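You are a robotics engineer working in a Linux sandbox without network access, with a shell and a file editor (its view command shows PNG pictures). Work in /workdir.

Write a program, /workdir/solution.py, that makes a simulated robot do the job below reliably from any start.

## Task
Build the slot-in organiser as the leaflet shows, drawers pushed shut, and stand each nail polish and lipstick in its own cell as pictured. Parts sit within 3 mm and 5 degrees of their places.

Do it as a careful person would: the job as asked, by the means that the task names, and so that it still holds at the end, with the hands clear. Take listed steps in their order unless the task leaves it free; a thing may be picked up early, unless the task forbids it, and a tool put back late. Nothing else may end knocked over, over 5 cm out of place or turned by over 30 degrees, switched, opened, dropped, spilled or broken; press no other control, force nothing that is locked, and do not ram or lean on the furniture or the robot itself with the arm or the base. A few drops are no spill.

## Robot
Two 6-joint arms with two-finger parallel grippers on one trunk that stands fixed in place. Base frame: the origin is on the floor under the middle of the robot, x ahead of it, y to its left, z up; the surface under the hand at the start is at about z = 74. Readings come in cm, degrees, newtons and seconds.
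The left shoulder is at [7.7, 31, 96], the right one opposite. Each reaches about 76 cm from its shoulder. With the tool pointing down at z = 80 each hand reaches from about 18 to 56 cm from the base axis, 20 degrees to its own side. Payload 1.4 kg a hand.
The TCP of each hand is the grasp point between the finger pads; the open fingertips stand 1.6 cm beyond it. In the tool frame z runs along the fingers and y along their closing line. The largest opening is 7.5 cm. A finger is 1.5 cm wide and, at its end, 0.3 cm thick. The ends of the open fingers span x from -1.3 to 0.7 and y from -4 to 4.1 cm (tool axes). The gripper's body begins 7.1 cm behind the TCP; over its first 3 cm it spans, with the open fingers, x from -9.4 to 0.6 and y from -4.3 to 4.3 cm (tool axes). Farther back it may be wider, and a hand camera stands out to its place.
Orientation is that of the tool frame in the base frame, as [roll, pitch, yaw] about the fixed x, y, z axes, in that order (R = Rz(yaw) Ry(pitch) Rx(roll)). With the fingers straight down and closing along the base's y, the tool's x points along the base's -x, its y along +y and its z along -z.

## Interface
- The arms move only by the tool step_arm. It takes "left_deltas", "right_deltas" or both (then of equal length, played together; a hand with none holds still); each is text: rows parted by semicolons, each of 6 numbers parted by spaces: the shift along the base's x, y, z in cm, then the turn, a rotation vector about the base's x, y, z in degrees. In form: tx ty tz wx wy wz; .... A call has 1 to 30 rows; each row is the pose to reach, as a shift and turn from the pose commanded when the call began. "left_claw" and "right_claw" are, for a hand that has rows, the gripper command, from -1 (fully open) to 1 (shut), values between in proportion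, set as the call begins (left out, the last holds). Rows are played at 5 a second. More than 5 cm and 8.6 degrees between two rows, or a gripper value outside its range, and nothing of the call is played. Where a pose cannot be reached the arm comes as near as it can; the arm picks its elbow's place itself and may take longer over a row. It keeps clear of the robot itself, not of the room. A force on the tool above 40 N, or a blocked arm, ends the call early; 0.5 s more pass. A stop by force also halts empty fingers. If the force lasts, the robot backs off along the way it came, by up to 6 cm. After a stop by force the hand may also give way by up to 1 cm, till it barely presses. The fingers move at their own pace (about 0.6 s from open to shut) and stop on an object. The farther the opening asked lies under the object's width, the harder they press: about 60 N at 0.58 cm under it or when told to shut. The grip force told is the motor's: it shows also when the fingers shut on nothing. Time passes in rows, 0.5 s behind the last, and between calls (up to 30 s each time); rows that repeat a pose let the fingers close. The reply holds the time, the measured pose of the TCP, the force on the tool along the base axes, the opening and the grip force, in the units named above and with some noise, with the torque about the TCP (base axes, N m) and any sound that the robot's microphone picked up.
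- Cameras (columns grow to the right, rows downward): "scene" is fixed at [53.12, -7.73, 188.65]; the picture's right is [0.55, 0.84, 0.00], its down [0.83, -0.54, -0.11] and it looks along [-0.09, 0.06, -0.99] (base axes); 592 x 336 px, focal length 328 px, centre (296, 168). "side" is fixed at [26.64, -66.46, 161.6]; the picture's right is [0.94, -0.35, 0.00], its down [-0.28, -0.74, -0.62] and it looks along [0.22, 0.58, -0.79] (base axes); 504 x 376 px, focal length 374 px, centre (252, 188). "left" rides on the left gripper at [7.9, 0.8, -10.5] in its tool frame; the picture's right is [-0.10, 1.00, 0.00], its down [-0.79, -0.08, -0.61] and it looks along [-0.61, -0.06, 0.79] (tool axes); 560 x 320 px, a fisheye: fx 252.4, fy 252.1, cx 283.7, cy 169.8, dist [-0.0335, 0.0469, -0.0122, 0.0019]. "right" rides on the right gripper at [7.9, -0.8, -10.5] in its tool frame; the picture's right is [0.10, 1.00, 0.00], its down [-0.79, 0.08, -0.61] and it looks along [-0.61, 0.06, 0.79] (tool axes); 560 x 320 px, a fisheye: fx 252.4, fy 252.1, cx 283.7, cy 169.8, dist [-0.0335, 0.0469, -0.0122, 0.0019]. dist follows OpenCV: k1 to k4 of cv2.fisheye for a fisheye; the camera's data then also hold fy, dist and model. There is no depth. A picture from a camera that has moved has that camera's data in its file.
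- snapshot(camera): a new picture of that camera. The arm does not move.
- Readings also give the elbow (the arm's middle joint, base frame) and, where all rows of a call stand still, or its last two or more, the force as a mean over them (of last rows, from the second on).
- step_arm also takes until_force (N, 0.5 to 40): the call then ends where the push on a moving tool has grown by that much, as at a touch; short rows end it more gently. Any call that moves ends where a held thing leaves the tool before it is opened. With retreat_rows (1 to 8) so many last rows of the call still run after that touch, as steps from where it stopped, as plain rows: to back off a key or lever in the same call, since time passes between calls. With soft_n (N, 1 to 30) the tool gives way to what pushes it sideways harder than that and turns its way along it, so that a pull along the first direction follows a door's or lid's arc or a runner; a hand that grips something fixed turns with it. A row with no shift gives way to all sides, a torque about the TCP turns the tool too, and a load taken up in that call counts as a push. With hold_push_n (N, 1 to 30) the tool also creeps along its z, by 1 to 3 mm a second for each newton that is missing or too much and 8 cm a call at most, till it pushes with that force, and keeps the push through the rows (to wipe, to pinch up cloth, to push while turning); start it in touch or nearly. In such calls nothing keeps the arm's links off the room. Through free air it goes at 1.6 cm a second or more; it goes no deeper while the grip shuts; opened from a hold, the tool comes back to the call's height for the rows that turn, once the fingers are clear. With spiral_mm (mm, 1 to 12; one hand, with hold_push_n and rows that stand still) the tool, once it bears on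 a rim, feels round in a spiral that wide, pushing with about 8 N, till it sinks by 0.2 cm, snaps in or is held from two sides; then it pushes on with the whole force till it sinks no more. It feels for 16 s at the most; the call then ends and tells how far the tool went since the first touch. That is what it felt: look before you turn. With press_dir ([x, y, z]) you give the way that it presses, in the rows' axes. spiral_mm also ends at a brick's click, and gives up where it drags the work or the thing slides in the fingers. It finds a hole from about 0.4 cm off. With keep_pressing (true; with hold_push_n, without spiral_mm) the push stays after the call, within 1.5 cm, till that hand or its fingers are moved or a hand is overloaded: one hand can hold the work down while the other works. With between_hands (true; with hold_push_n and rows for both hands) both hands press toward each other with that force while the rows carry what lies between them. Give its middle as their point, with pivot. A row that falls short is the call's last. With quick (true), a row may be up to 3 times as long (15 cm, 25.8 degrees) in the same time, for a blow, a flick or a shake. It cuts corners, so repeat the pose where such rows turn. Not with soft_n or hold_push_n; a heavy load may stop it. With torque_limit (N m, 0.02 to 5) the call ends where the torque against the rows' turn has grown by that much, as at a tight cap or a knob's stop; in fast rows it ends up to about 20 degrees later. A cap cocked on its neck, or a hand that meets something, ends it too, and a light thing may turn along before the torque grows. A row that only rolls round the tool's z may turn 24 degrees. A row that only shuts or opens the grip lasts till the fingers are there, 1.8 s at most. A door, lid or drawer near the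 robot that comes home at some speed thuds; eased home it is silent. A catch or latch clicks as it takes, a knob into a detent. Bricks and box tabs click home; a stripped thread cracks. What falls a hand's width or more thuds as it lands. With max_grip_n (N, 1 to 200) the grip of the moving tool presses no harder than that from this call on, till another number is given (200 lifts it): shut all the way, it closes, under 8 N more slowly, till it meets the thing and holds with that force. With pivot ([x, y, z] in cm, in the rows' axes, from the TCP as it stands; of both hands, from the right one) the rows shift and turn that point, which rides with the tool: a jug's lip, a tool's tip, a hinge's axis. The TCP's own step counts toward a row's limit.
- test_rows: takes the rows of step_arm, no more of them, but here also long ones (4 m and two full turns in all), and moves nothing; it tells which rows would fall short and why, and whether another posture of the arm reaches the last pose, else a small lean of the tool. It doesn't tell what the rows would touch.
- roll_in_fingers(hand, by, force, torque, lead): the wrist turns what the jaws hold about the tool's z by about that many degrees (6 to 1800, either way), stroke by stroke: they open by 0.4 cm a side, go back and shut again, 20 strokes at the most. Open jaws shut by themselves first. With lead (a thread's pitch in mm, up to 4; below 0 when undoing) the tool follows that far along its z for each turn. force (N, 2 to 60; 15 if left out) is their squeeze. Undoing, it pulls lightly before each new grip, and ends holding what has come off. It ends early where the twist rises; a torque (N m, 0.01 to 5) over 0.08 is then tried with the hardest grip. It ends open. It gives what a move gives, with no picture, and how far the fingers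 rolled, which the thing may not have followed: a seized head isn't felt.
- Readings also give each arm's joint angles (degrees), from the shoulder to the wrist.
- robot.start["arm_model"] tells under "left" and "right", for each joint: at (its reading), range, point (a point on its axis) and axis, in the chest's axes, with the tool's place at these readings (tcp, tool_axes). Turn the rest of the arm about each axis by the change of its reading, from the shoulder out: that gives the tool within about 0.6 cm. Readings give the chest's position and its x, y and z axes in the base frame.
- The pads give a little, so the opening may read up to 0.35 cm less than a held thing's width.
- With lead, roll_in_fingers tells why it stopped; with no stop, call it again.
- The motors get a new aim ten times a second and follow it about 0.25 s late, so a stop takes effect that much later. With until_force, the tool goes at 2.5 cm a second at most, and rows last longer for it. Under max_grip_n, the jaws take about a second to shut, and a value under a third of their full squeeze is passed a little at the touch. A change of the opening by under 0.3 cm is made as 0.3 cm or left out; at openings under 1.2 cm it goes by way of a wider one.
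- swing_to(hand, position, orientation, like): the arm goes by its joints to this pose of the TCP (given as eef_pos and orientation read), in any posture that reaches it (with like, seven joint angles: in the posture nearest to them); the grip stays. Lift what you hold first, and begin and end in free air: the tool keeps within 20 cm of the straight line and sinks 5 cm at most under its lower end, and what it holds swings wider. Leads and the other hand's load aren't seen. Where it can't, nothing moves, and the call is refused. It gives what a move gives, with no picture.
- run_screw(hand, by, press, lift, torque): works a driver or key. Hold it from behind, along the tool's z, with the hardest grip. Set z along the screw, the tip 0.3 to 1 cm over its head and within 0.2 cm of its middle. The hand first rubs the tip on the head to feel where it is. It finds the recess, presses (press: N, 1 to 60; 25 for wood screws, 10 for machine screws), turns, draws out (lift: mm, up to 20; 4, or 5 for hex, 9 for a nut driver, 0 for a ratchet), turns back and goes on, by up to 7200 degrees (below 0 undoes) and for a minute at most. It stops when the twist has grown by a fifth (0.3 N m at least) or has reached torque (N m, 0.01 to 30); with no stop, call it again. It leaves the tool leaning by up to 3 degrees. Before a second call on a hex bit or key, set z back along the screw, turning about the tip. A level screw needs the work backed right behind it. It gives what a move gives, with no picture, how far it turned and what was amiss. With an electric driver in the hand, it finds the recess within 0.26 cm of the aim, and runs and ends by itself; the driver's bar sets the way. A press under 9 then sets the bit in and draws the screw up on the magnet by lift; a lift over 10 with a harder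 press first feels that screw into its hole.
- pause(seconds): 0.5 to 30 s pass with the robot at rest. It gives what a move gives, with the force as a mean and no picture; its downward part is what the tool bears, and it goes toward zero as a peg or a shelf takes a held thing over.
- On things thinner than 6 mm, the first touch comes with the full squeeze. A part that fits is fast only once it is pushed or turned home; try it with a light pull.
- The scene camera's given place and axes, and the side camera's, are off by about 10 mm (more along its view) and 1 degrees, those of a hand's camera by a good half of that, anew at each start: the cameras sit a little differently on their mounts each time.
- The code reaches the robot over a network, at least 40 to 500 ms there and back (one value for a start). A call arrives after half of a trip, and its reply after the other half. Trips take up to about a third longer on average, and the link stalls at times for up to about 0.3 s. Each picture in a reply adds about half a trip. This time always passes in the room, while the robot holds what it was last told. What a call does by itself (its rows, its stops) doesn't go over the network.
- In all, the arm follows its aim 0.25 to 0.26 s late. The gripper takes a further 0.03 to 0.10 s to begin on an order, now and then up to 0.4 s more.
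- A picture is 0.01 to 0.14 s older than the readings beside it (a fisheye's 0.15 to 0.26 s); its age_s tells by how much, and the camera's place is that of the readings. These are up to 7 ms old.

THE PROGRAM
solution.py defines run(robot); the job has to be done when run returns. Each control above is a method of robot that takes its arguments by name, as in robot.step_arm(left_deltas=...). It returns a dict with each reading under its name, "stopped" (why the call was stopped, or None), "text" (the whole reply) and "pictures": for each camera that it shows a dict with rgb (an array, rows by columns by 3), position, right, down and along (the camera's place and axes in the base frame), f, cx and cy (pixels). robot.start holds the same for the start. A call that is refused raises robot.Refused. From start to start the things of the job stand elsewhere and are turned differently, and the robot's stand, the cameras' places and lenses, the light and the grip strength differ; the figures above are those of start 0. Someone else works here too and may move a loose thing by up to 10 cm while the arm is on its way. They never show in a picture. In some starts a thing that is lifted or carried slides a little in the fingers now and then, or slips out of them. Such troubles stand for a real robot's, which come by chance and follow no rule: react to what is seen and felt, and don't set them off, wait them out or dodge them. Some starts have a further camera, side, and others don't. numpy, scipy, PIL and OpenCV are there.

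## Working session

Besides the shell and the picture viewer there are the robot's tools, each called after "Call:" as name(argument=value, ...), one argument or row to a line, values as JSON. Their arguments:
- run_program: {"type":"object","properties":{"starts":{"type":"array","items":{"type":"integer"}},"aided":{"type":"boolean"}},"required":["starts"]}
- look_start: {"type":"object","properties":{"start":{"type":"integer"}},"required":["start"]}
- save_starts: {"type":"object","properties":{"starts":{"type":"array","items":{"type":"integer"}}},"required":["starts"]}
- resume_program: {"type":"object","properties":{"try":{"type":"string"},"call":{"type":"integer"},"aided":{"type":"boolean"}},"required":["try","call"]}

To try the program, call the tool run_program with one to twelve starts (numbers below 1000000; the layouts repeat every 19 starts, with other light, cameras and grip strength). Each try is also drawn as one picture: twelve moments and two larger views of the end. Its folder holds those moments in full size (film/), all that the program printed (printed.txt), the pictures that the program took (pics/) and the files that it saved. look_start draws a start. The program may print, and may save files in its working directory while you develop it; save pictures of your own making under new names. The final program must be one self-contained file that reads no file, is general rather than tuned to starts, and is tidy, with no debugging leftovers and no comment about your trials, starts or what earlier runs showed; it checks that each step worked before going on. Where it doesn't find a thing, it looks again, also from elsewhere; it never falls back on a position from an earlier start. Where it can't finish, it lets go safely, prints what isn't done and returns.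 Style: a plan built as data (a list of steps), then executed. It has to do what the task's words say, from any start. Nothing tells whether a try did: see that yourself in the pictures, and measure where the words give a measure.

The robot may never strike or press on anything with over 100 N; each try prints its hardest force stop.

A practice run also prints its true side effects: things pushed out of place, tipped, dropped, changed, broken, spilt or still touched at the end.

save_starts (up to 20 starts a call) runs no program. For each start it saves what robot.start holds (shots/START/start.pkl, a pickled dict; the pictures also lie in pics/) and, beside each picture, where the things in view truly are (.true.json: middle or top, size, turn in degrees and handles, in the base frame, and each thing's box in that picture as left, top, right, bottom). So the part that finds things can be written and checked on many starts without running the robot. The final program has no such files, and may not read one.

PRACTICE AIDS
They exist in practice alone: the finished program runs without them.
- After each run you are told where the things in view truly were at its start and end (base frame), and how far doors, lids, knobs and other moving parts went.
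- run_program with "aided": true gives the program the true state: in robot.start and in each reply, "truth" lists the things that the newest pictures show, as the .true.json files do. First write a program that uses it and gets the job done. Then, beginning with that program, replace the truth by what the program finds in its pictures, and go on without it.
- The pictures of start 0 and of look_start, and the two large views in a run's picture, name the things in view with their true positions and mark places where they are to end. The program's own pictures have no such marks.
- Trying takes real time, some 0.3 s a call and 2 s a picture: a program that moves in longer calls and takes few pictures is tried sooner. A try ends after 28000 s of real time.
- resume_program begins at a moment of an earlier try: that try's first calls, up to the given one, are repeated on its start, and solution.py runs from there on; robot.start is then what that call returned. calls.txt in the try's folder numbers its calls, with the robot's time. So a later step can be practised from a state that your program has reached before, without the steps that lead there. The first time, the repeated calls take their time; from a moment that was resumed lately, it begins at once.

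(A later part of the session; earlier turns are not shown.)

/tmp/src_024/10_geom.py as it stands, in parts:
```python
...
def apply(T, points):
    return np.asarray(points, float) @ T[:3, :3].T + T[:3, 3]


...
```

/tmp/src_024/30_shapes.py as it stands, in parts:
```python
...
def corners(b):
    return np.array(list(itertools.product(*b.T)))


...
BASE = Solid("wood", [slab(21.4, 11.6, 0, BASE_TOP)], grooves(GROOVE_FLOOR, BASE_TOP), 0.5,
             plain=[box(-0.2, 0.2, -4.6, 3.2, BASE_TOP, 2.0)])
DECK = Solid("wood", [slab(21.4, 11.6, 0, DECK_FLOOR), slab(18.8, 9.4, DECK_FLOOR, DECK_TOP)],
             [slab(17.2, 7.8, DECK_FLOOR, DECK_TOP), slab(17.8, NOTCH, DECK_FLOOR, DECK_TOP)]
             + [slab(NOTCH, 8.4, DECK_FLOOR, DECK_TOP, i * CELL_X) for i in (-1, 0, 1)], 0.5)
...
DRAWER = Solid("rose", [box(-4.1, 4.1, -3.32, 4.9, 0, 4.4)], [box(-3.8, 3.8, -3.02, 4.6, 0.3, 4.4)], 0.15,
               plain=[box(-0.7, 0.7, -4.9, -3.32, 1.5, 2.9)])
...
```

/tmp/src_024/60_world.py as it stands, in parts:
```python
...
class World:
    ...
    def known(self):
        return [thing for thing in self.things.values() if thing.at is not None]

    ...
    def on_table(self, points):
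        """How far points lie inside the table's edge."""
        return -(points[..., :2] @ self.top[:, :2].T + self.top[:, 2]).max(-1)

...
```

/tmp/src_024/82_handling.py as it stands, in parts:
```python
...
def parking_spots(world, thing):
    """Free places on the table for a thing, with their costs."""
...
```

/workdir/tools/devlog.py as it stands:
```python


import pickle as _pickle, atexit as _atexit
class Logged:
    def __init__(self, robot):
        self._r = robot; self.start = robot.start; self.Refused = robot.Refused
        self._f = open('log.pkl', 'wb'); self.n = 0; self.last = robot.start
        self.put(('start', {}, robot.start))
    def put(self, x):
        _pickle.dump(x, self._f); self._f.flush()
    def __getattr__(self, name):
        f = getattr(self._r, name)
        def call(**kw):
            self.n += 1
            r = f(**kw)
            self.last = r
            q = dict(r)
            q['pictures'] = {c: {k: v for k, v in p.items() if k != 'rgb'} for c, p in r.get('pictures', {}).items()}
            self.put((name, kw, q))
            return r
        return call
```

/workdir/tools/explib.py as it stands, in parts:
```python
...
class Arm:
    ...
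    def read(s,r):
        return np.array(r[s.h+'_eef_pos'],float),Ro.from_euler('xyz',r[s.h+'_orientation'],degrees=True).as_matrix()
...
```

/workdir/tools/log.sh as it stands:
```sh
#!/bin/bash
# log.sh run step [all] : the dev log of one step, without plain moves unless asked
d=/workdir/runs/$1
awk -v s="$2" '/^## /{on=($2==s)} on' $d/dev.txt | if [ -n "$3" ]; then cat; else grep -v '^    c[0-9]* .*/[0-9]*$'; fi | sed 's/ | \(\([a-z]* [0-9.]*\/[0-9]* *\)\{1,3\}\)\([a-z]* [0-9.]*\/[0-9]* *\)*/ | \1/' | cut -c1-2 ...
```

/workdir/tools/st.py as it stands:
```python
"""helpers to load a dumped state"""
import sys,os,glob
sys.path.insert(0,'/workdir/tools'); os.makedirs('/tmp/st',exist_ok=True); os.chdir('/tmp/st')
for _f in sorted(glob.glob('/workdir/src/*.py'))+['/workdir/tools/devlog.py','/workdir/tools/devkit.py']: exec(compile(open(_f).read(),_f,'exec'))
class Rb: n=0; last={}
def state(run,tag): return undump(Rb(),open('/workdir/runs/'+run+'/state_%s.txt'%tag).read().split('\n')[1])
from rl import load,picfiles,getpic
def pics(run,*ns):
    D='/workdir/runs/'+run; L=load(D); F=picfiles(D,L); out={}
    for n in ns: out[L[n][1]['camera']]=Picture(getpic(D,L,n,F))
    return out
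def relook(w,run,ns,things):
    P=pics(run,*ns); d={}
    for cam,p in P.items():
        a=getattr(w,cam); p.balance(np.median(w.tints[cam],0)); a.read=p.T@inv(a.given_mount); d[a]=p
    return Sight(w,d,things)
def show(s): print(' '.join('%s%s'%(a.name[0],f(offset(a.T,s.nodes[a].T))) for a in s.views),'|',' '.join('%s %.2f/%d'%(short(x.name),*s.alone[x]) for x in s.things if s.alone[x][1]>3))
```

Call:
run_program(
  starts=[12,13,14,15,16,17,18,1],
  aided=true,
)

```text
start 12: the program ran to its end; ended at 139 s after 56 calls; force stops 0; side effects: none; picture: runs/024_start12/film.png
truly, at the start (base frame, cm): organiser base middle [59.9, 2.2, 75.0], turned -108.0 degrees; back panel middle [71.2, 30.9, 77.5], turned -91.0 degrees; side panel middle [66.8, 37.2, 77.5], turned -91.0 degrees; side panel middle [66.7, 24.6, 77.5], turned -91.0 degrees; small drawer middle [42.4, -8.6, 76.2], turned -95.0 degrees; small drawer middle [52.8, -37.9, 76.7], turned -88.0 degrees; top deck middle [65.5, -31.5, 76.2], turned -88.0 degrees; long divider middle [62.4, 31.0, 76.0], turned -91.0 degrees; short divider middle [58.2, 37.0, 76.0], turned -91.0 degrees; short divider middle [58.1, 25.0, 76.0], turned -91.0 degrees; short divider middle [54.0, 31.1, 76.0], turned -91.0 degrees; teal nail polish middle [49.9, -30.2, 78.5], turned 164.0 degrees; yellow nail polish middle [43.8, -23.4, 78.5], turned -88.0 degrees; blue nail polish middle [44.3, -40.8, 78.5], turned -88.0 degrees; green nail polish middle [55.0, -29.5, 78.5], turned -172.0 degrees; red lipstick middle [54.9, 39.5, 78.2], turned 22.0 degrees
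truly, at the end (base frame, cm): organiser base middle [58.8, 2.4, 75.0], turned -105.0 degrees; back panel middle [71.2, 30.9, 77.5], turned -91.0 degrees; side panel middle [66.8, 37.2, 77.5], turned -91.0 degrees; side panel middle [66.7, 24.6, 77.5], turned -91.0 degrees; small drawer middle [51.0, -58.0, 76.2], turned -119.0 degrees; small drawer middle [52.8, -37.9, 76.7], turned -88.0 degrees; top deck middle [65.5, -31.5, 76.2], turned -88.0 degrees; long divider middle [62.4, 31.0, 76.0], turned -91.0 degrees; short divider middle [58.2, 37.0, 76.0], turned -91.0 degrees; short divider middle [58.1, 25.0, 76.0], turned -91.0 degrees; short divider middle [54.0, 31.1, 76.0], turned -91.0 degrees; teal nail polish middle [49.9, -30.2, 78.5], turned 164.0 degrees; yellow nail polish middle [43.8, -23.4, 78.5], turned -88.0 degrees; blue nail polish middle [44.3, -40.8, 78.5], turned -88.0 degrees; green nail polish middle [55.0, -29.5, 78.5], turned -172.0 degrees; red lipstick middle [54.9, 39.5, 78.2], turned 22.0 degrees
FAILED 2 base c41 stopped in row 7 (left hand): the held thing left the tool; the commanded pose is now the measured one
FAILED 2 base c45 something is in the way of the left hand
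FAILED 2 base c49 the base is not where it was
FAILED 2 base c56 the base is not where it was

start 13: the program ran to its end; ended at 403 s after 184 calls; force stops 0; side effects: none; picture: runs/024_start13/film.png
truly, at the start (base frame, cm): organiser base middle [49.7, -21.5, 75.0], turned -28.0 degrees; back panel middle [68.7, 16.5, 77.5], turned -90.0 degrees; side panel middle [64.3, 22.8, 77.5], turned -90.0 degrees; side panel middle [64.3, 10.2, 77.5], turned -90.0 degrees; small drawer middle [55.2, -42.5, 76.7], turned -95.0 degrees; small drawer middle [54.1, -54.5, 76.7], turned -95.0 degrees; top deck middle [67.4, -49.6, 76.2], turned -95.0 degrees; long divider middle [59.9, 16.5, 76.0], turned -90.0 degrees; short divider middle [55.7, 22.5, 76.0], turned -90.0 degrees; short divider middle [55.7, 10.5, 76.0], turned -90.0 degrees; short divider middle [51.5, 16.5, 76.0], turned -90.0 degrees; teal nail polish middle [45.9, -50.6, 78.5], turned -95.0 degrees; yellow nail polish middle [47.9, -37.4, 78.5], turned -7.0 degrees; blue nail polish middle [41.6, -39.6, 78.0], turned -33.0 degrees; green nail polish middle [46.4, -44.8, 78.5], turned -95.0 degrees; red lipstick middle [45.3, 19.4, 78.2], turned -90.0 degrees
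truly, at the end (base frame, cm): organiser base middle [46.1, -12.0, 75.0], turned -121.0 degrees; back panel middle [49.2, -13.9, 77.8], turned -121.0 degrees; side panel middle [50.7, -4.4, 77.8], turned -31.0 degrees; side panel middle [41.6, -19.7, 77.8], turned -31.0 degrees; small drawer middle [55.2, -42.5, 76.7], turned -95.0 degrees; small drawer middle [54.1, -54.5, 76.7], turned -95.0 degrees; top deck middle [67.4, -49.6, 76.2], turned -95.0 degrees; long divider middle [45.6, 16.3, 76.0], turned -89.0 degrees; short divider middle [41.3, 22.3, 76.0], turned -89.0 degrees; short divider middle [41.5, 10.3, 76.0], turned -89.0 degrees; short divider middle [37.2, 16.2, 76.0], turned -89.0 degrees; teal nail polish middle [45.9, -50.6, 78.5], turned -95.0 degrees; yellow nail polish middle [47.9, -37.4, 78.5], turned -7.0 degrees; blue nail polish middle [41.6, -39.6, 78.0], turned -33.0 degrees; green nail polish middle [46.4, -44.8, 78.5], turned -95.0 degrees; red lipstick middle [30.9, 19.1, 78.2], turned -89.0 degrees
FAILED 7 deck c184 no free place for the second drawer
FAILED 7 deck c184 no free place for the second drawer
FAILED 7 deck c184 no free place for the second drawer
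FAILED 7 deck c184 no free place for the second drawer

start 14: the program ran to its end; ended at 1035 s after 515 calls; force stops 0; side effects: none; picture: runs/024_start14/film.png
truly, at the start (base frame, cm): organiser base middle [55.4, -10.1, 75.0], turned -65.0 degrees; back panel middle [63.7, 21.5, 77.5], turned -90.0 degrees; side panel middle [59.3, 27.8, 77.5], turned -90.0 degrees; side panel middle [59.3, 15.2, 77.5], turned -90.0 degrees; small drawer middle [48.9, -38.5, 76.7], turned -88.0 degrees; small drawer middle [49.9, -52.8, 76.7], turned 7.0 degrees; top deck middle [62.0, -44.0, 76.2], turned -88.0 degrees; long divider middle [54.9, 21.5, 76.0], turned -90.0 degrees; short divider middle [50.7, 27.5, 76.0], turned -90.0 degrees; short divider middle [50.7, 15.5, 76.0], turned -90.0 degrees; short divider middle [46.5, 21.5, 76.0], turned -90.0 degrees; teal nail polish middle [40.7, -47.7, 78.5], turned -88.0 degrees; yellow nail polish middle [38.0, -22.7, 78.0], turned -136.0 degrees; blue nail polish middle [34.2, -54.9, 78.0], turned 162.0 degrees; green nail polish middle [35.1, -43.5, 78.0], turned 132.0 degrees; red lipstick middle [54.8, 7.2, 77.7], turned -21.0 degrees
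truly, at the end (base frame, cm): organiser base middle [41.2, -4.7, 75.0], turned -89.0 degrees; back panel middle [44.9, -4.6, 77.8], turned -89.0 degrees; side panel middle [41.1, 4.2, 77.8], turned 1.0 degrees; side panel middle [41.4, -13.6, 77.8], turned 1.0 degrees; small drawer middle [39.7, -9.1, 77.8], turned -89.0 degrees; small drawer middle [39.5, -0.4, 77.8], turned -89.0 degrees; top deck middle [41.2, -4.7, 81.9], turned -89.0 degrees; long divider middle [41.2, -4.7, 82.7], turned -89.0 degrees; short divider middle [41.1, -0.3, 82.7], turned 1.0 degrees; short divider middle [41.3, -9.1, 82.7], turned 1.0 degrees; short divider middle [41.2, -4.7, 82.7], turned 1.0 degrees; teal nail polish middle [40.7, -47.7, 78.5], turned -88.0 degrees; yellow nail polish middle [38.0, -22.7, 78.0], turned -136.0 degrees; blue nail polish middle [34.2, -54.9, 78.0], turned 162.0 degrees; green nail polish middle [35.1, -43.5, 78.0], turned 132.0 degrees; red lipstick middle [44.0, 45.8, 77.7], turned 23.0 degrees
FAILED 2 base c31 stopped in row 13 (right hand): the held thing left the tool; the commanded pose is now the measured one
FAILED 2 base c33 the base is not where it was
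FAILED 5 left side c174 the left side did not slip in
FAILED 5 left side c192 the left side did not slip in
FAILED 6 right side c231 the left arm could not go on
FAILED 16 rack c515 the rack cannot be dragged to its place
FAILED 16 rack c515 the rack cannot be dragged to its place
FAILED 16 rack c515 the rack cannot be dragged to its place
FAILED 16 rack c515 the rack cannot be dragged to its place

start 15: the program ran to its end; ended at 66 s after 21 calls; force stops 0; side effects: none; picture: runs/024_start15/film.png
truly, at the start (base frame, cm): organiser base middle [53.4, -21.4, 75.0], turned -74.0 degrees; back panel middle [58.7, 11.5, 77.5], turned -90.0 degrees; side panel middle [54.3, 17.8, 77.5], turned -90.0 degrees; side panel middle [54.3, 5.2, 77.5], turned -90.0 degrees; small drawer middle [33.3, -27.6, 76.2], turned 57.0 degrees; small drawer middle [43.1, -57.3, 76.7], turned -89.0 degrees; top deck middle [55.8, -51.2, 76.2], turned -89.0 degrees; long divider middle [49.9, 11.5, 76.0], turned -90.0 degrees; short divider middle [45.7, 17.5, 76.0], turned -90.0 degrees; short divider middle [45.7, 5.5, 76.0], turned -90.0 degrees; short divider middle [41.5, 11.5, 76.0], turned -90.0 degrees; teal nail polish middle [39.3, -49.7, 78.5], turned 159.0 degrees; yellow nail polish middle [36.4, -40.6, 78.5], turned -77.0 degrees; blue nail polish middle [41.2, -65.9, 78.0], turned 30.0 degrees; green nail polish middle [34.4, -48.5, 78.5], turned -89.0 degrees; red lipstick middle [40.7, 19.0, 78.2], turned -54.0 degrees
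truly, at the end (base frame, cm): organiser base middle [53.4, -21.4, 75.0], turned -74.0 degrees; back panel middle [58.7, 11.5, 77.5], turned -90.0 degrees; side panel middle [54.3, 17.8, 77.5], turned -90.0 degrees; side panel middle [54.3, 5.2, 77.5], turned -90.0 degrees; small drawer middle [37.2, -31.5, 76.2], turned 56.0 degrees; small drawer middle [43.1, -57.3, 76.7], turned -89.0 degrees; top deck middle [55.8, -51.2, 76.2], turned -89.0 degrees; long divider middle [49.9, 11.5, 76.0], turned -90.0 degrees; short divider middle [45.7, 17.5, 76.0], turned -90.0 degrees; short divider middle [45.7, 5.5, 76.0], turned -90.0 degrees; short divider middle [41.5, 11.5, 76.0], turned -90.0 degrees; teal nail polish middle [39.3, -49.7, 78.5], turned 159.0 degrees; yellow nail polish middle [36.4, -40.6, 78.5], turned -77.0 degrees; blue nail polish middle [41.2, -65.9, 78.0], turned 30.0 degrees; green nail polish middle [34.4, -48.5, 78.5], turned -89.0 degrees; red lipstick middle [40.7, 19.0, 78.2], turned -54.0 degrees
FAILED 2 base c17 the second drawer is not where it was
FAILED 2 base c21 no free place for the second drawer
FAILED 2 base c21 no free place for the second drawer
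FAILED 2 base c21 no free place for the second drawer

start 16: the program ran to its end; ended at 37 s after 14 calls; force stops 0; side effects: none; picture: runs/024_start16/film.png
truly, at the start (base frame, cm): organiser base middle [53.5, -10.2, 75.0], turned -134.0 degrees; back panel middle [63.7, 21.5, 77.5], turned -90.0 degrees; side panel middle [59.3, 27.8, 77.5], turned -90.0 degrees; side panel middle [59.3, 15.2, 77.5], turned -90.0 degrees; small drawer middle [47.7, -35.5, 76.7], turned -90.0 degrees; small drawer middle [47.7, -47.5, 76.7], turned -90.0 degrees; top deck middle [60.5, -41.5, 76.2], turned -90.0 degrees; long divider middle [54.9, 21.5, 76.0], turned -90.0 degrees; short divider middle [50.7, 27.5, 76.0], turned -90.0 degrees; short divider middle [50.7, 15.5, 76.0], turned -90.0 degrees; short divider middle [46.5, 21.5, 76.0], turned -90.0 degrees; teal nail polish middle [39.1, -44.4, 78.5], turned -90.0 degrees; yellow nail polish middle [37.8, -21.6, 78.0], turned 47.0 degrees; blue nail polish middle [40.5, -56.3, 78.0], turned 30.0 degrees; green nail polish middle [39.1, -38.6, 78.5], turned -90.0 degrees; red lipstick middle [34.2, 35.8, 77.7], turned -49.0 degrees
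truly, at the end (base frame, cm): organiser base middle [53.5, -10.2, 75.0], turned -134.0 degrees; back panel middle [63.7, 21.5, 77.5], turned -90.0 degrees; side panel middle [59.3, 27.8, 77.5], turned -90.0 degrees; side panel middle [59.3, 15.2, 77.5], turned -90.0 degrees; small drawer middle [47.7, -35.5, 76.7], turned -90.0 degrees; small drawer middle [47.7, -47.5, 76.7], turned -90.0 degrees; top deck middle [60.5, -41.5, 76.2], turned -90.0 degrees; long divider middle [54.9, 21.5, 76.0], turned -90.0 degrees; short divider middle [50.7, 27.5, 76.0], turned -90.0 degrees; short divider middle [50.7, 15.5, 76.0], turned -90.0 degrees; short divider middle [46.5, 21.5, 76.0], turned -90.0 degrees; teal nail polish middle [39.1, -44.4, 78.5], turned -90.0 degrees; yellow nail polish middle [37.8, -21.6, 78.0], turned 47.0 degrees; blue nail polish middle [40.5, -56.3, 78.0], turned 30.0 degrees; green nail polish middle [39.1, -38.6, 78.5], turned -90.0 degrees; red lipstick middle [34.2, 35.8, 77.7], turned -49.0 degrees
FAILED 1 c14 there is no place for the organiser that the hands can reach
FAILED 1 c14 there is no place for the organiser that the hands can reach
FAILED 1 c14 there is no place for the organiser that the hands can reach
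FAILED 1 c14 there is no place for the organiser that the hands can reach

start 17: the program ran to its end; ended at 1337 s after 642 calls; force stops 0; side effects: org lipstick purple is still touched; picture: runs/024_start17/film.png
truly, at the start (base frame, cm): organiser base middle [54.4, -6.6, 75.0], turned -157.0 degrees; back panel middle [63.7, 31.5, 77.5], turned -90.0 degrees; side panel middle [59.3, 37.8, 77.5], turned -90.0 degrees; side panel middle [59.3, 25.2, 77.5], turned -90.0 degrees; small drawer middle [49.8, -26.5, 76.7], turned -86.0 degrees; small drawer middle [50.6, -38.5, 76.7], turned -86.0 degrees; top deck middle [63.0, -31.7, 76.2], turned -86.0 degrees; long divider middle [54.9, 31.5, 76.0], turned -90.0 degrees; short divider middle [50.7, 37.5, 76.0], turned -90.0 degrees; short divider middle [50.7, 25.5, 76.0], turned -90.0 degrees; short divider middle [46.5, 31.5, 76.0], turned -90.0 degrees; teal nail polish middle [34.0, -45.5, 78.0], turned 155.0 degrees; yellow nail polish middle [37.5, -7.2, 78.0], turned -50.0 degrees; blue nail polish middle [42.1, -41.7, 78.5], turned -86.0 degrees; green nail polish middle [41.4, -30.2, 78.5], turned -86.0 degrees; red lipstick middle [45.2, 42.9, 78.2], turned 21.0 degrees
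truly, at the end (base frame, cm): organiser base middle [40.0, 2.3, 75.0], turned -90.0 degrees; back panel middle [43.7, 2.3, 77.8], turned -90.0 degrees; side panel middle [40.0, 11.2, 77.8], turned 0.0 degrees; side panel middle [40.1, -6.6, 77.8], turned 0.0 degrees; small drawer middle [38.4, -2.1, 77.8], turned -90.0 degrees; small drawer middle [38.4, 6.7, 77.8], turned -90.0 degrees; top deck middle [40.0, 2.3, 81.9], turned -90.0 degrees; long divider middle [40.0, 2.3, 82.7], turned 90.0 degrees; short divider middle [39.9, 6.7, 82.7], turned -180.0 degrees; short divider middle [40.0, -2.1, 82.7], turned 0.0 degrees; short divider middle [39.9, 2.3, 82.7], turned -180.0 degrees; teal nail polish middle [41.7, 8.7, 85.2], turned 81.0 degrees; yellow nail polish middle [42.1, 4.4, 85.2], turned -79.0 degrees; blue nail polish middle [41.8, -0.4, 85.2], turned -55.0 degrees; green nail polish middle [42.0, -4.6, 85.2], turned -72.0 degrees; red lipstick middle [37.7, 8.9, 84.9], turned -69.0 degrees
FAILED 18 yellow polish c477 something is in the way of the left hand
FAILED 23 purple lipstick c630 the purple lipstick is not where it was
FAILED 23 purple lipstick c634 the purple lipstick is not where it was
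FAILED 23 purple lipstick c638 the purple lipstick is not where it was
FAILED 23 purple lipstick c642 the purple lipstick is not where it was

start 18: the program ran to its end; ended at 144 s after 69 calls; force stops 0; side effects: none; picture: runs/024_start18/film.png
truly, at the start (base frame, cm): organiser base middle [58.8, -7.8, 75.0], turned 84.0 degrees; back panel middle [70.5, 24.6, 77.5], turned -92.0 degrees; side panel middle [66.3, 31.0, 77.5], turned -92.0 degrees; side panel middle [66.0, 18.4, 77.5], turned -92.0 degrees; small drawer middle [54.5, -32.1, 76.7], turned -96.0 degrees; small drawer middle [53.2, -44.1, 76.7], turned -96.0 degrees; top deck middle [66.6, -39.4, 76.2], turned -96.0 degrees; long divider middle [61.7, 24.9, 76.0], turned -92.0 degrees; short divider middle [57.7, 31.0, 76.0], turned -92.0 degrees; short divider middle [57.4, 19.0, 76.0], turned -92.0 degrees; short divider middle [53.3, 25.1, 76.0], turned -92.0 degrees; teal nail polish middle [45.0, -40.1, 78.5], turned -96.0 degrees; yellow nail polish middle [43.7, -20.4, 78.0], turned 81.0 degrees; blue nail polish middle [44.4, -45.9, 78.5], turned -96.0 degrees; green nail polish middle [45.6, -34.3, 78.5], turned -96.0 degrees; red lipstick middle [39.3, 25.4, 77.7], turned -140.0 degrees
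truly, at the end (base frame, cm): organiser base middle [57.7, -7.5, 75.0], turned 90.0 degrees; back panel middle [70.5, 24.6, 77.5], turned -92.0 degrees; side panel middle [66.3, 31.0, 77.5], turned -92.0 degrees; side panel middle [66.0, 18.4, 77.5], turned -92.0 degrees; small drawer middle [54.5, -32.1, 76.7], turned -96.0 degrees; small drawer middle [53.2, -44.1, 76.7], turned -96.0 degrees; top deck middle [66.6, -39.4, 76.2], turned -96.0 degrees; long divider middle [61.7, 24.9, 76.0], turned -92.0 degrees; short divider middle [57.7, 31.0, 76.0], turned -92.0 degrees; short divider middle [57.4, 19.0, 76.0], turned -92.0 degrees; short divider middle [53.3, 25.1, 76.0], turned -92.0 degrees; teal nail polish middle [45.0, -40.1, 78.5], turned -96.0 degrees; yellow nail polish middle [38.3, -20.6, 78.0], turned 98.0 degrees; blue nail polish middle [44.4, -45.9, 78.5], turned -96.0 degrees; green nail polish middle [45.6, -34.3, 78.5], turned -96.0 degrees; red lipstick middle [39.3, 25.4, 77.7], turned -140.0 degrees
FAILED 2 base c41 stopped in row 6 (right hand): the held thing left the tool; the commanded pose is now the measured one
FAILED 2 base c53 stopped in row 12 (right hand): the held thing left the tool; the commanded pose is now the measured one
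FAILED 2 base c55 the base is not where it was
FAILED 2 base c69 stopped in row 10 (right hand): the held thing left the tool; the commanded pose is now the measured one

start 1: the program ran to its end; ended at 1148 s after 513 calls; force stops 0; side effects: org polish blue is still touched; picture: runs/024_start1/film.png
truly, at the start (base frame, cm): organiser base middle [45.2, -2.8, 75.0], turned -19.0 degrees; back panel middle [58.7, 21.5, 77.5], turned -90.0 degrees; side panel middle [54.3, 27.8, 77.5], turned -90.0 degrees; side panel middle [54.3, 15.2, 77.5], turned -90.0 degrees; small drawer middle [41.2, -38.2, 76.7], turned 90.0 degrees; small drawer middle [41.5, -48.1, 76.7], turned -92.0 degrees; top deck middle [54.5, -42.6, 76.2], turned -92.0 degrees; long divider middle [49.9, 21.5, 76.0], turned -90.0 degrees; short divider middle [45.7, 27.5, 76.0], turned -90.0 degrees; short divider middle [45.7, 15.5, 76.0], turned -90.0 degrees; short divider middle [41.5, 21.5, 76.0], turned -90.0 degrees; teal nail polish middle [33.0, -44.6, 78.5], turned -92.0 degrees; yellow nail polish middle [33.4, -21.8, 78.0], turned 62.0 degrees; blue nail polish middle [32.8, -50.4, 78.5], turned -92.0 degrees; green nail polish middle [33.3, -38.8, 78.5], turned -92.0 degrees; red lipstick middle [38.4, 32.8, 78.2], turned 89.0 degrees
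truly, at the end (base frame, cm): organiser base middle [38.4, -7.4, 75.0], turned -117.0 degrees; back panel middle [41.7, -9.0, 77.8], turned -117.0 degrees; side panel middle [42.5, 0.6, 77.8], turned -27.0 degrees; side panel middle [34.5, -15.3, 77.8], turned -27.0 degrees; small drawer middle [39.1, -2.7, 77.8], turned -117.0 degrees; small drawer middle [35.0, -10.5, 77.8], turned -116.0 degrees; top deck middle [38.4, -7.3, 81.9], turned -117.0 degrees; long divider middle [38.4, -7.2, 82.7], turned 63.0 degrees; short divider middle [40.4, -3.3, 82.7], turned -27.0 degrees; short divider middle [36.4, -11.2, 82.7], turned -27.0 degrees; short divider middle [38.4, -7.3, 82.7], turned -27.0 degrees; teal nail polish middle [42.8, -2.3, 85.2], turned 43.0 degrees; yellow nail polish middle [41.3, -6.6, 85.2], turned -87.0 degrees; blue nail polish middle [39.2, -10.0, 89.3], turned -75.0 degrees; green nail polish middle [33.3, -38.8, 78.5], turned -92.0 degrees; red lipstick middle [38.4, 32.8, 78.2], turned 89.0 degrees
FAILED 8 first drawer c183 stopped in row 8 (right hand): the held thing left the tool; the commanded pose is now the measured one
FAILED 17 teal polish c420 the teal polish is not where it was
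FAILED 17 teal polish c424 the teal polish is not where it was
FAILED 17 teal polish c428 the teal polish is not where it was
FAILED 19 blue polish c493 the blue polish is not where it was
FAILED 19 blue polish c497 the blue polish is not where it was
FAILED 19 blue polish c505 the blue polish is not where it was
FAILED 19 blue polish c513 the blue polish is not where it was
```

```bash
cd /workdir && c() { cut -c1-175; }; tools/log.sh 024_start12 2 all | sed -n '/c33 /,/c45 /p' | grep -v truth | c; echo; tools/log.sh 024_start18 2 all | sed -n '/c37 /,/c53 /p'| grep -v truth | c; echo; tools/log.sh 024_start14 2 all | sed -n '/c28 /,/c32 /p'| grep -v truth | c; echo;  tools/log.sh 024_start1 8 all | sed -n '/c178 /,/L18[5-9]/p' | c
```

```text
    c33 t77 l n4 at[55.5 4.5 81.8] off[0.27 0.00 -0.23 -0.0 -0.2 0.1] F[1 -0 0] w2.02/0
    c34 t80 l n9 at[55.7 2.9 78.8] off[0.14 -0.02 -0.01 -0.1 -0.4 -0.0] F[-1 2 1] w2.02/0
  L35 0.3s l[0.03 0.07 0.01 -0.1 0.0 0.1] | bas 0.78/351 rac 1.00/24 rigsid 0.66/34 
    c36 t82 l n5 at[55.5 3.0 77.8] off[-0.45 0.27 0.11 0.6 1.0 0.0] F[-0 0 5] w2.02/0
    c37 t84 l n4 at[55.6 2.9 77.8] off[-0.38 0.17 0.11 0.5 0.7 0.1] F[-2 0 5] w0.36/15
    c38 t86 l n24 at[49.6 3.3 76.2] off[0.00 0.00 0.00 0.0 0.0 0.0] F[-1 0 -0] w0.12/0 stopped in row 7 (left hand): the held thing left the tool; the commanded pose is now th
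    c39 t87 l n3 at[49.6 3.3 76.1] off[0.00 0.05 -0.03 -0.1 0.0 0.1] F[0 1 -0] w0.12/0
    c40 t88 l n2 at[49.7 3.7 76.2] off[0.06 0.37 0.03 0.5 0.1 -0.3] F[-2 1 2] w2.00/0
    c41 t91 l n10 at[48.4 4.1 81.2] off[-0.24 0.32 -0.30 0.5 0.9 -0.1] F[-1 -0 -0] w2.02/0
FAILED stopped in row 7 (left hand): the held thing left the tool; the commanded pose is now the measured one
== f2_0 call 41 cpu 21
## 2 set_base base 1
    c42 t94 l n4 at[49.1 3.4 82.7] off[-0.39 0.06 -0.18 0.2 0.9 -0.4] F[-4 1 -0] w2.02/0
  L43 0.5s l[0.03 -0.02 -0.17 -0.4 -0.2 0.5] | bas 0.80/235 rac 0.93/27 oralip 0.83/71 
    c44 t98 l n13 at[50.1 4.5 76.1] off[-4.80 1.75 -2.69 2.4 7.9 -0.3] F[-6 1 2] w2.02/0
    c45 t102 l n13 at[48.7 5.1 76.5] off[-1.40 0.62 -1.57 1.4 3.4 0.1] F[0 1 -1] w2.02/0

    c37 t83 r n4 at[55.7 -8.2 76.7] off[-0.55 -0.02 0.26 -0.0 1.2 0.4] F[-4 -0 5] w0.36/17
    c38 t86 r n30 at[54.8 -8.0 76.8] off[0.00 0.00 0.00 0.0 0.0 0.0] F[-0 -0 -1] w0.00/0 stopped in row 6 (right hand): the held thing left the tool; the commanded pose is now
    c39 t87 r n3 at[54.5 -8.1 76.7] off[-0.33 -0.05 -0.11 -0.3 0.6 0.0] F[1 0 -0] w0.00/0
    c40 t88 r n2 at[54.5 -8.1 76.8] off[-0.33 -0.03 -0.10 -0.2 0.6 0.1] F[0 1 1] w2.00/0
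    c41 t91 r n10 at[52.2 -8.6 81.5] off[-0.63 -0.17 -0.41 -0.5 1.3 0.1] F[-0 1 -1] w2.00/0
FAILED stopped in row 6 (right hand): the held thing left the tool; the commanded pose is now the measured one
== f2_0 call 41 cpu 22
## 2 set_base base 1
    c42 t94 r n4 at[53.4 -8.1 81.3] off[-0.50 -0.01 -0.07 -0.1 0.8 0.1] F[-1 -0 0] w2.00/0
  L43 0.6s r[-0.02 -0.16 0.01 0.1 -0.0 0.2] | bas 0.87/389 rac 0.92/30 tra 1.00/20 
    c44 t98 r n10 at[55.0 -8.0 77.6] off[-0.55 0.01 -0.02 0.4 1.0 0.4] F[-0 0 0] w2.00/0
  L45 0.2s r[0.06 0.13 -0.03 -0.1 -0.0 -0.2] | bas 0.85/440 tra 1.00/22 rac 1.00/21 
    c46 t99 r n4 at[55.2 -8.2 77.3] off[-0.33 -0.10 -0.28 0.0 1.1 0.2] F[0 0 -1] w2.00/0
  L47 0.2s r[0.04 0.03 0.03 0.0 0.0 -0.1] | bas 0.85/444 tra 1.00/23 rac 1.00/21 
    c48 t101 r n5 at[55.4 -8.4 76.6] off[-0.73 -0.15 0.15 -0.3 2.5 0.2] F[-2 -1 5] w2.00/0
    c49 t103 r n4 at[55.5 -8.2 76.7] off[-0.62 0.00 0.18 -0.1 2.3 0.3] F[-2 0 5] w0.36/18
    c50 t106 r n30 at[54.4 -8.3 76.9] off[0.00 0.00 0.00 0.0 0.0 0.0] F[-1 0 -0] w0.00/0 stopped in row 12 (right hand): the held thing left the tool; the commanded pose is no
    c51 t108 r n3 at[54.2 -8.3 76.8] off[-0.18 -0.05 -0.08 -0.1 0.3 -0.2] F[1 -0 -0] w0.00/0
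    c52 t109 r n2 at[54.3 -8.5 76.8] off[-0.12 -0.21 -0.05 -0.8 0.1 -0.3] F[-0 -0 0] w2.00/0
    c53 t112 r n10 at[52.3 -9.1 81.6] off[-0.54 0.03 -0.42 -0.3 1.3 -0.1] F[1 1 -1] w2.00/0

    c28 t75 r n27 at[40.9 -8.0 76.0] off[0.00 0.00 0.00 0.0 0.0 0.0] F[0 -1 1] w0.05/0 stopped in row 13 (right hand): the held thing left the tool; the commanded pose is now 
    c29 t76 r n3 at[40.8 -8.2 76.0] off[-0.06 -0.11 0.00 -0.1 0.4 -0.1] F[0 -0 0] w0.05/0
    c30 t78 r n2 at[40.9 -8.2 76.0] off[0.01 -0.12 -0.01 0.2 0.4 -0.2] F[1 0 -0] w1.95/0
    c31 t80 r n10 at[40.3 -8.4 81.5] off[-0.19 -0.20 0.01 0.0 0.3 0.0] F[-0 -0 -0] w1.95/0
FAILED stopped in row 13 (right hand): the held thing left the tool; the commanded pose is now the measured one
== f2_0 call 31 cpu 23
## 2 set_base base 1
    c32 t84 r n5 at[43.8 -7.5 82.3] off[-0.21 -0.16 -0.01 0.1 0.0 -0.3] F[-1 -1 0] w1.95/0
```

```bash
cd /workdir && for n in 1 12 13 14 15 16 17 18; do mkdir -p st/$n; cp runs/024_start$n/state_1.txt st/$n/s.txt; done; for n in 10 11; do mkdir -p st/$n; cp runs/023_start$n/state_1.txt st/$n/s.txt; done
cat > tools/plot.py <<'E'
"""plot(world) -> top view of what is known"""
def plot(w,extra=(),S=4):
    im=np.full((75*S,160*S,3),255,np.uint8); px=lambda p:np.rint(np.c_[80-np.atleast_2d(p)[:,1],88-np.atleast_2d(p)[:,0]]*S).astype(np.int32)
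    g=np.array([(x,y) for x in np.arange(13,88,.25) for y in np.arange(-80,80,.25)]); q=px(g[w.on_table(g)>0]); q=np.clip(q,0,[im.shape[1]-1,im.shape[0]-1]); im[q[:,1],q[:,0]]=(215,225,210)
    for b in w.kept_free: cv2.circle(im,tuple(px(b)[0].tolist()),int(b[3]*S),(235,215,190),-1)
    for t in w.fixtures+w.known():
        col={'wood':(40,120,190),'dark':(60,60,60),'white':(130,130,130),'rose':(170,130,230)}.get(t.shape.material,(200,0,0))
        for b in (t.shape.boxes if t in w.fixtures else [t.shape.hull]): cv2.polylines(im,[cv2.convexHull(px(apply(t.T,corners(b))))],True,col,1)
        if t.shape in (DRAWER,BASE,DECK): cv2.circle(im,tuple(px(apply(t.T,(0,-5,0)))[0].tolist()),2,col,-1)
    if w.site is not None: cv2.polylines(im,[cv2.convexHull(px(apply(w.site,corners(BASE.hull))))],True,(0,160,0),1)
    for p in extra: cv2.circle(im,tuple(px(p)[0].tolist()),1,(0,0,255),-1)
    return im
E
cat > /tmp/t.py <<'E'
exec(open('/workdir/tools/st.py').read()); exec(open('/workdir/tools/plot.py').read())
ims=[]
for run,tag in (('024_start13','f7_0'),('024_start15','f2_1'),('024_start16','f1_0'),('024_start14','f16_0')):
    w=state(run,tag); ex=[]
    if 'f7' in tag or 'f2' in tag: ex=parking_spots(w,w['second drawer'])[0][::12,:3,3]
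    im=plot(w,ex); cv2.putText(im,run,(5,15),0,0.5,(0,0,0)); ims.append(im)
cv2.imwrite('/workdir/v/a.png',np.vstack([np.hstack(ims[:2]),np.hstack(ims[2:])]))
E
python3 /tmp/t.py
```

```text
(no output)
```

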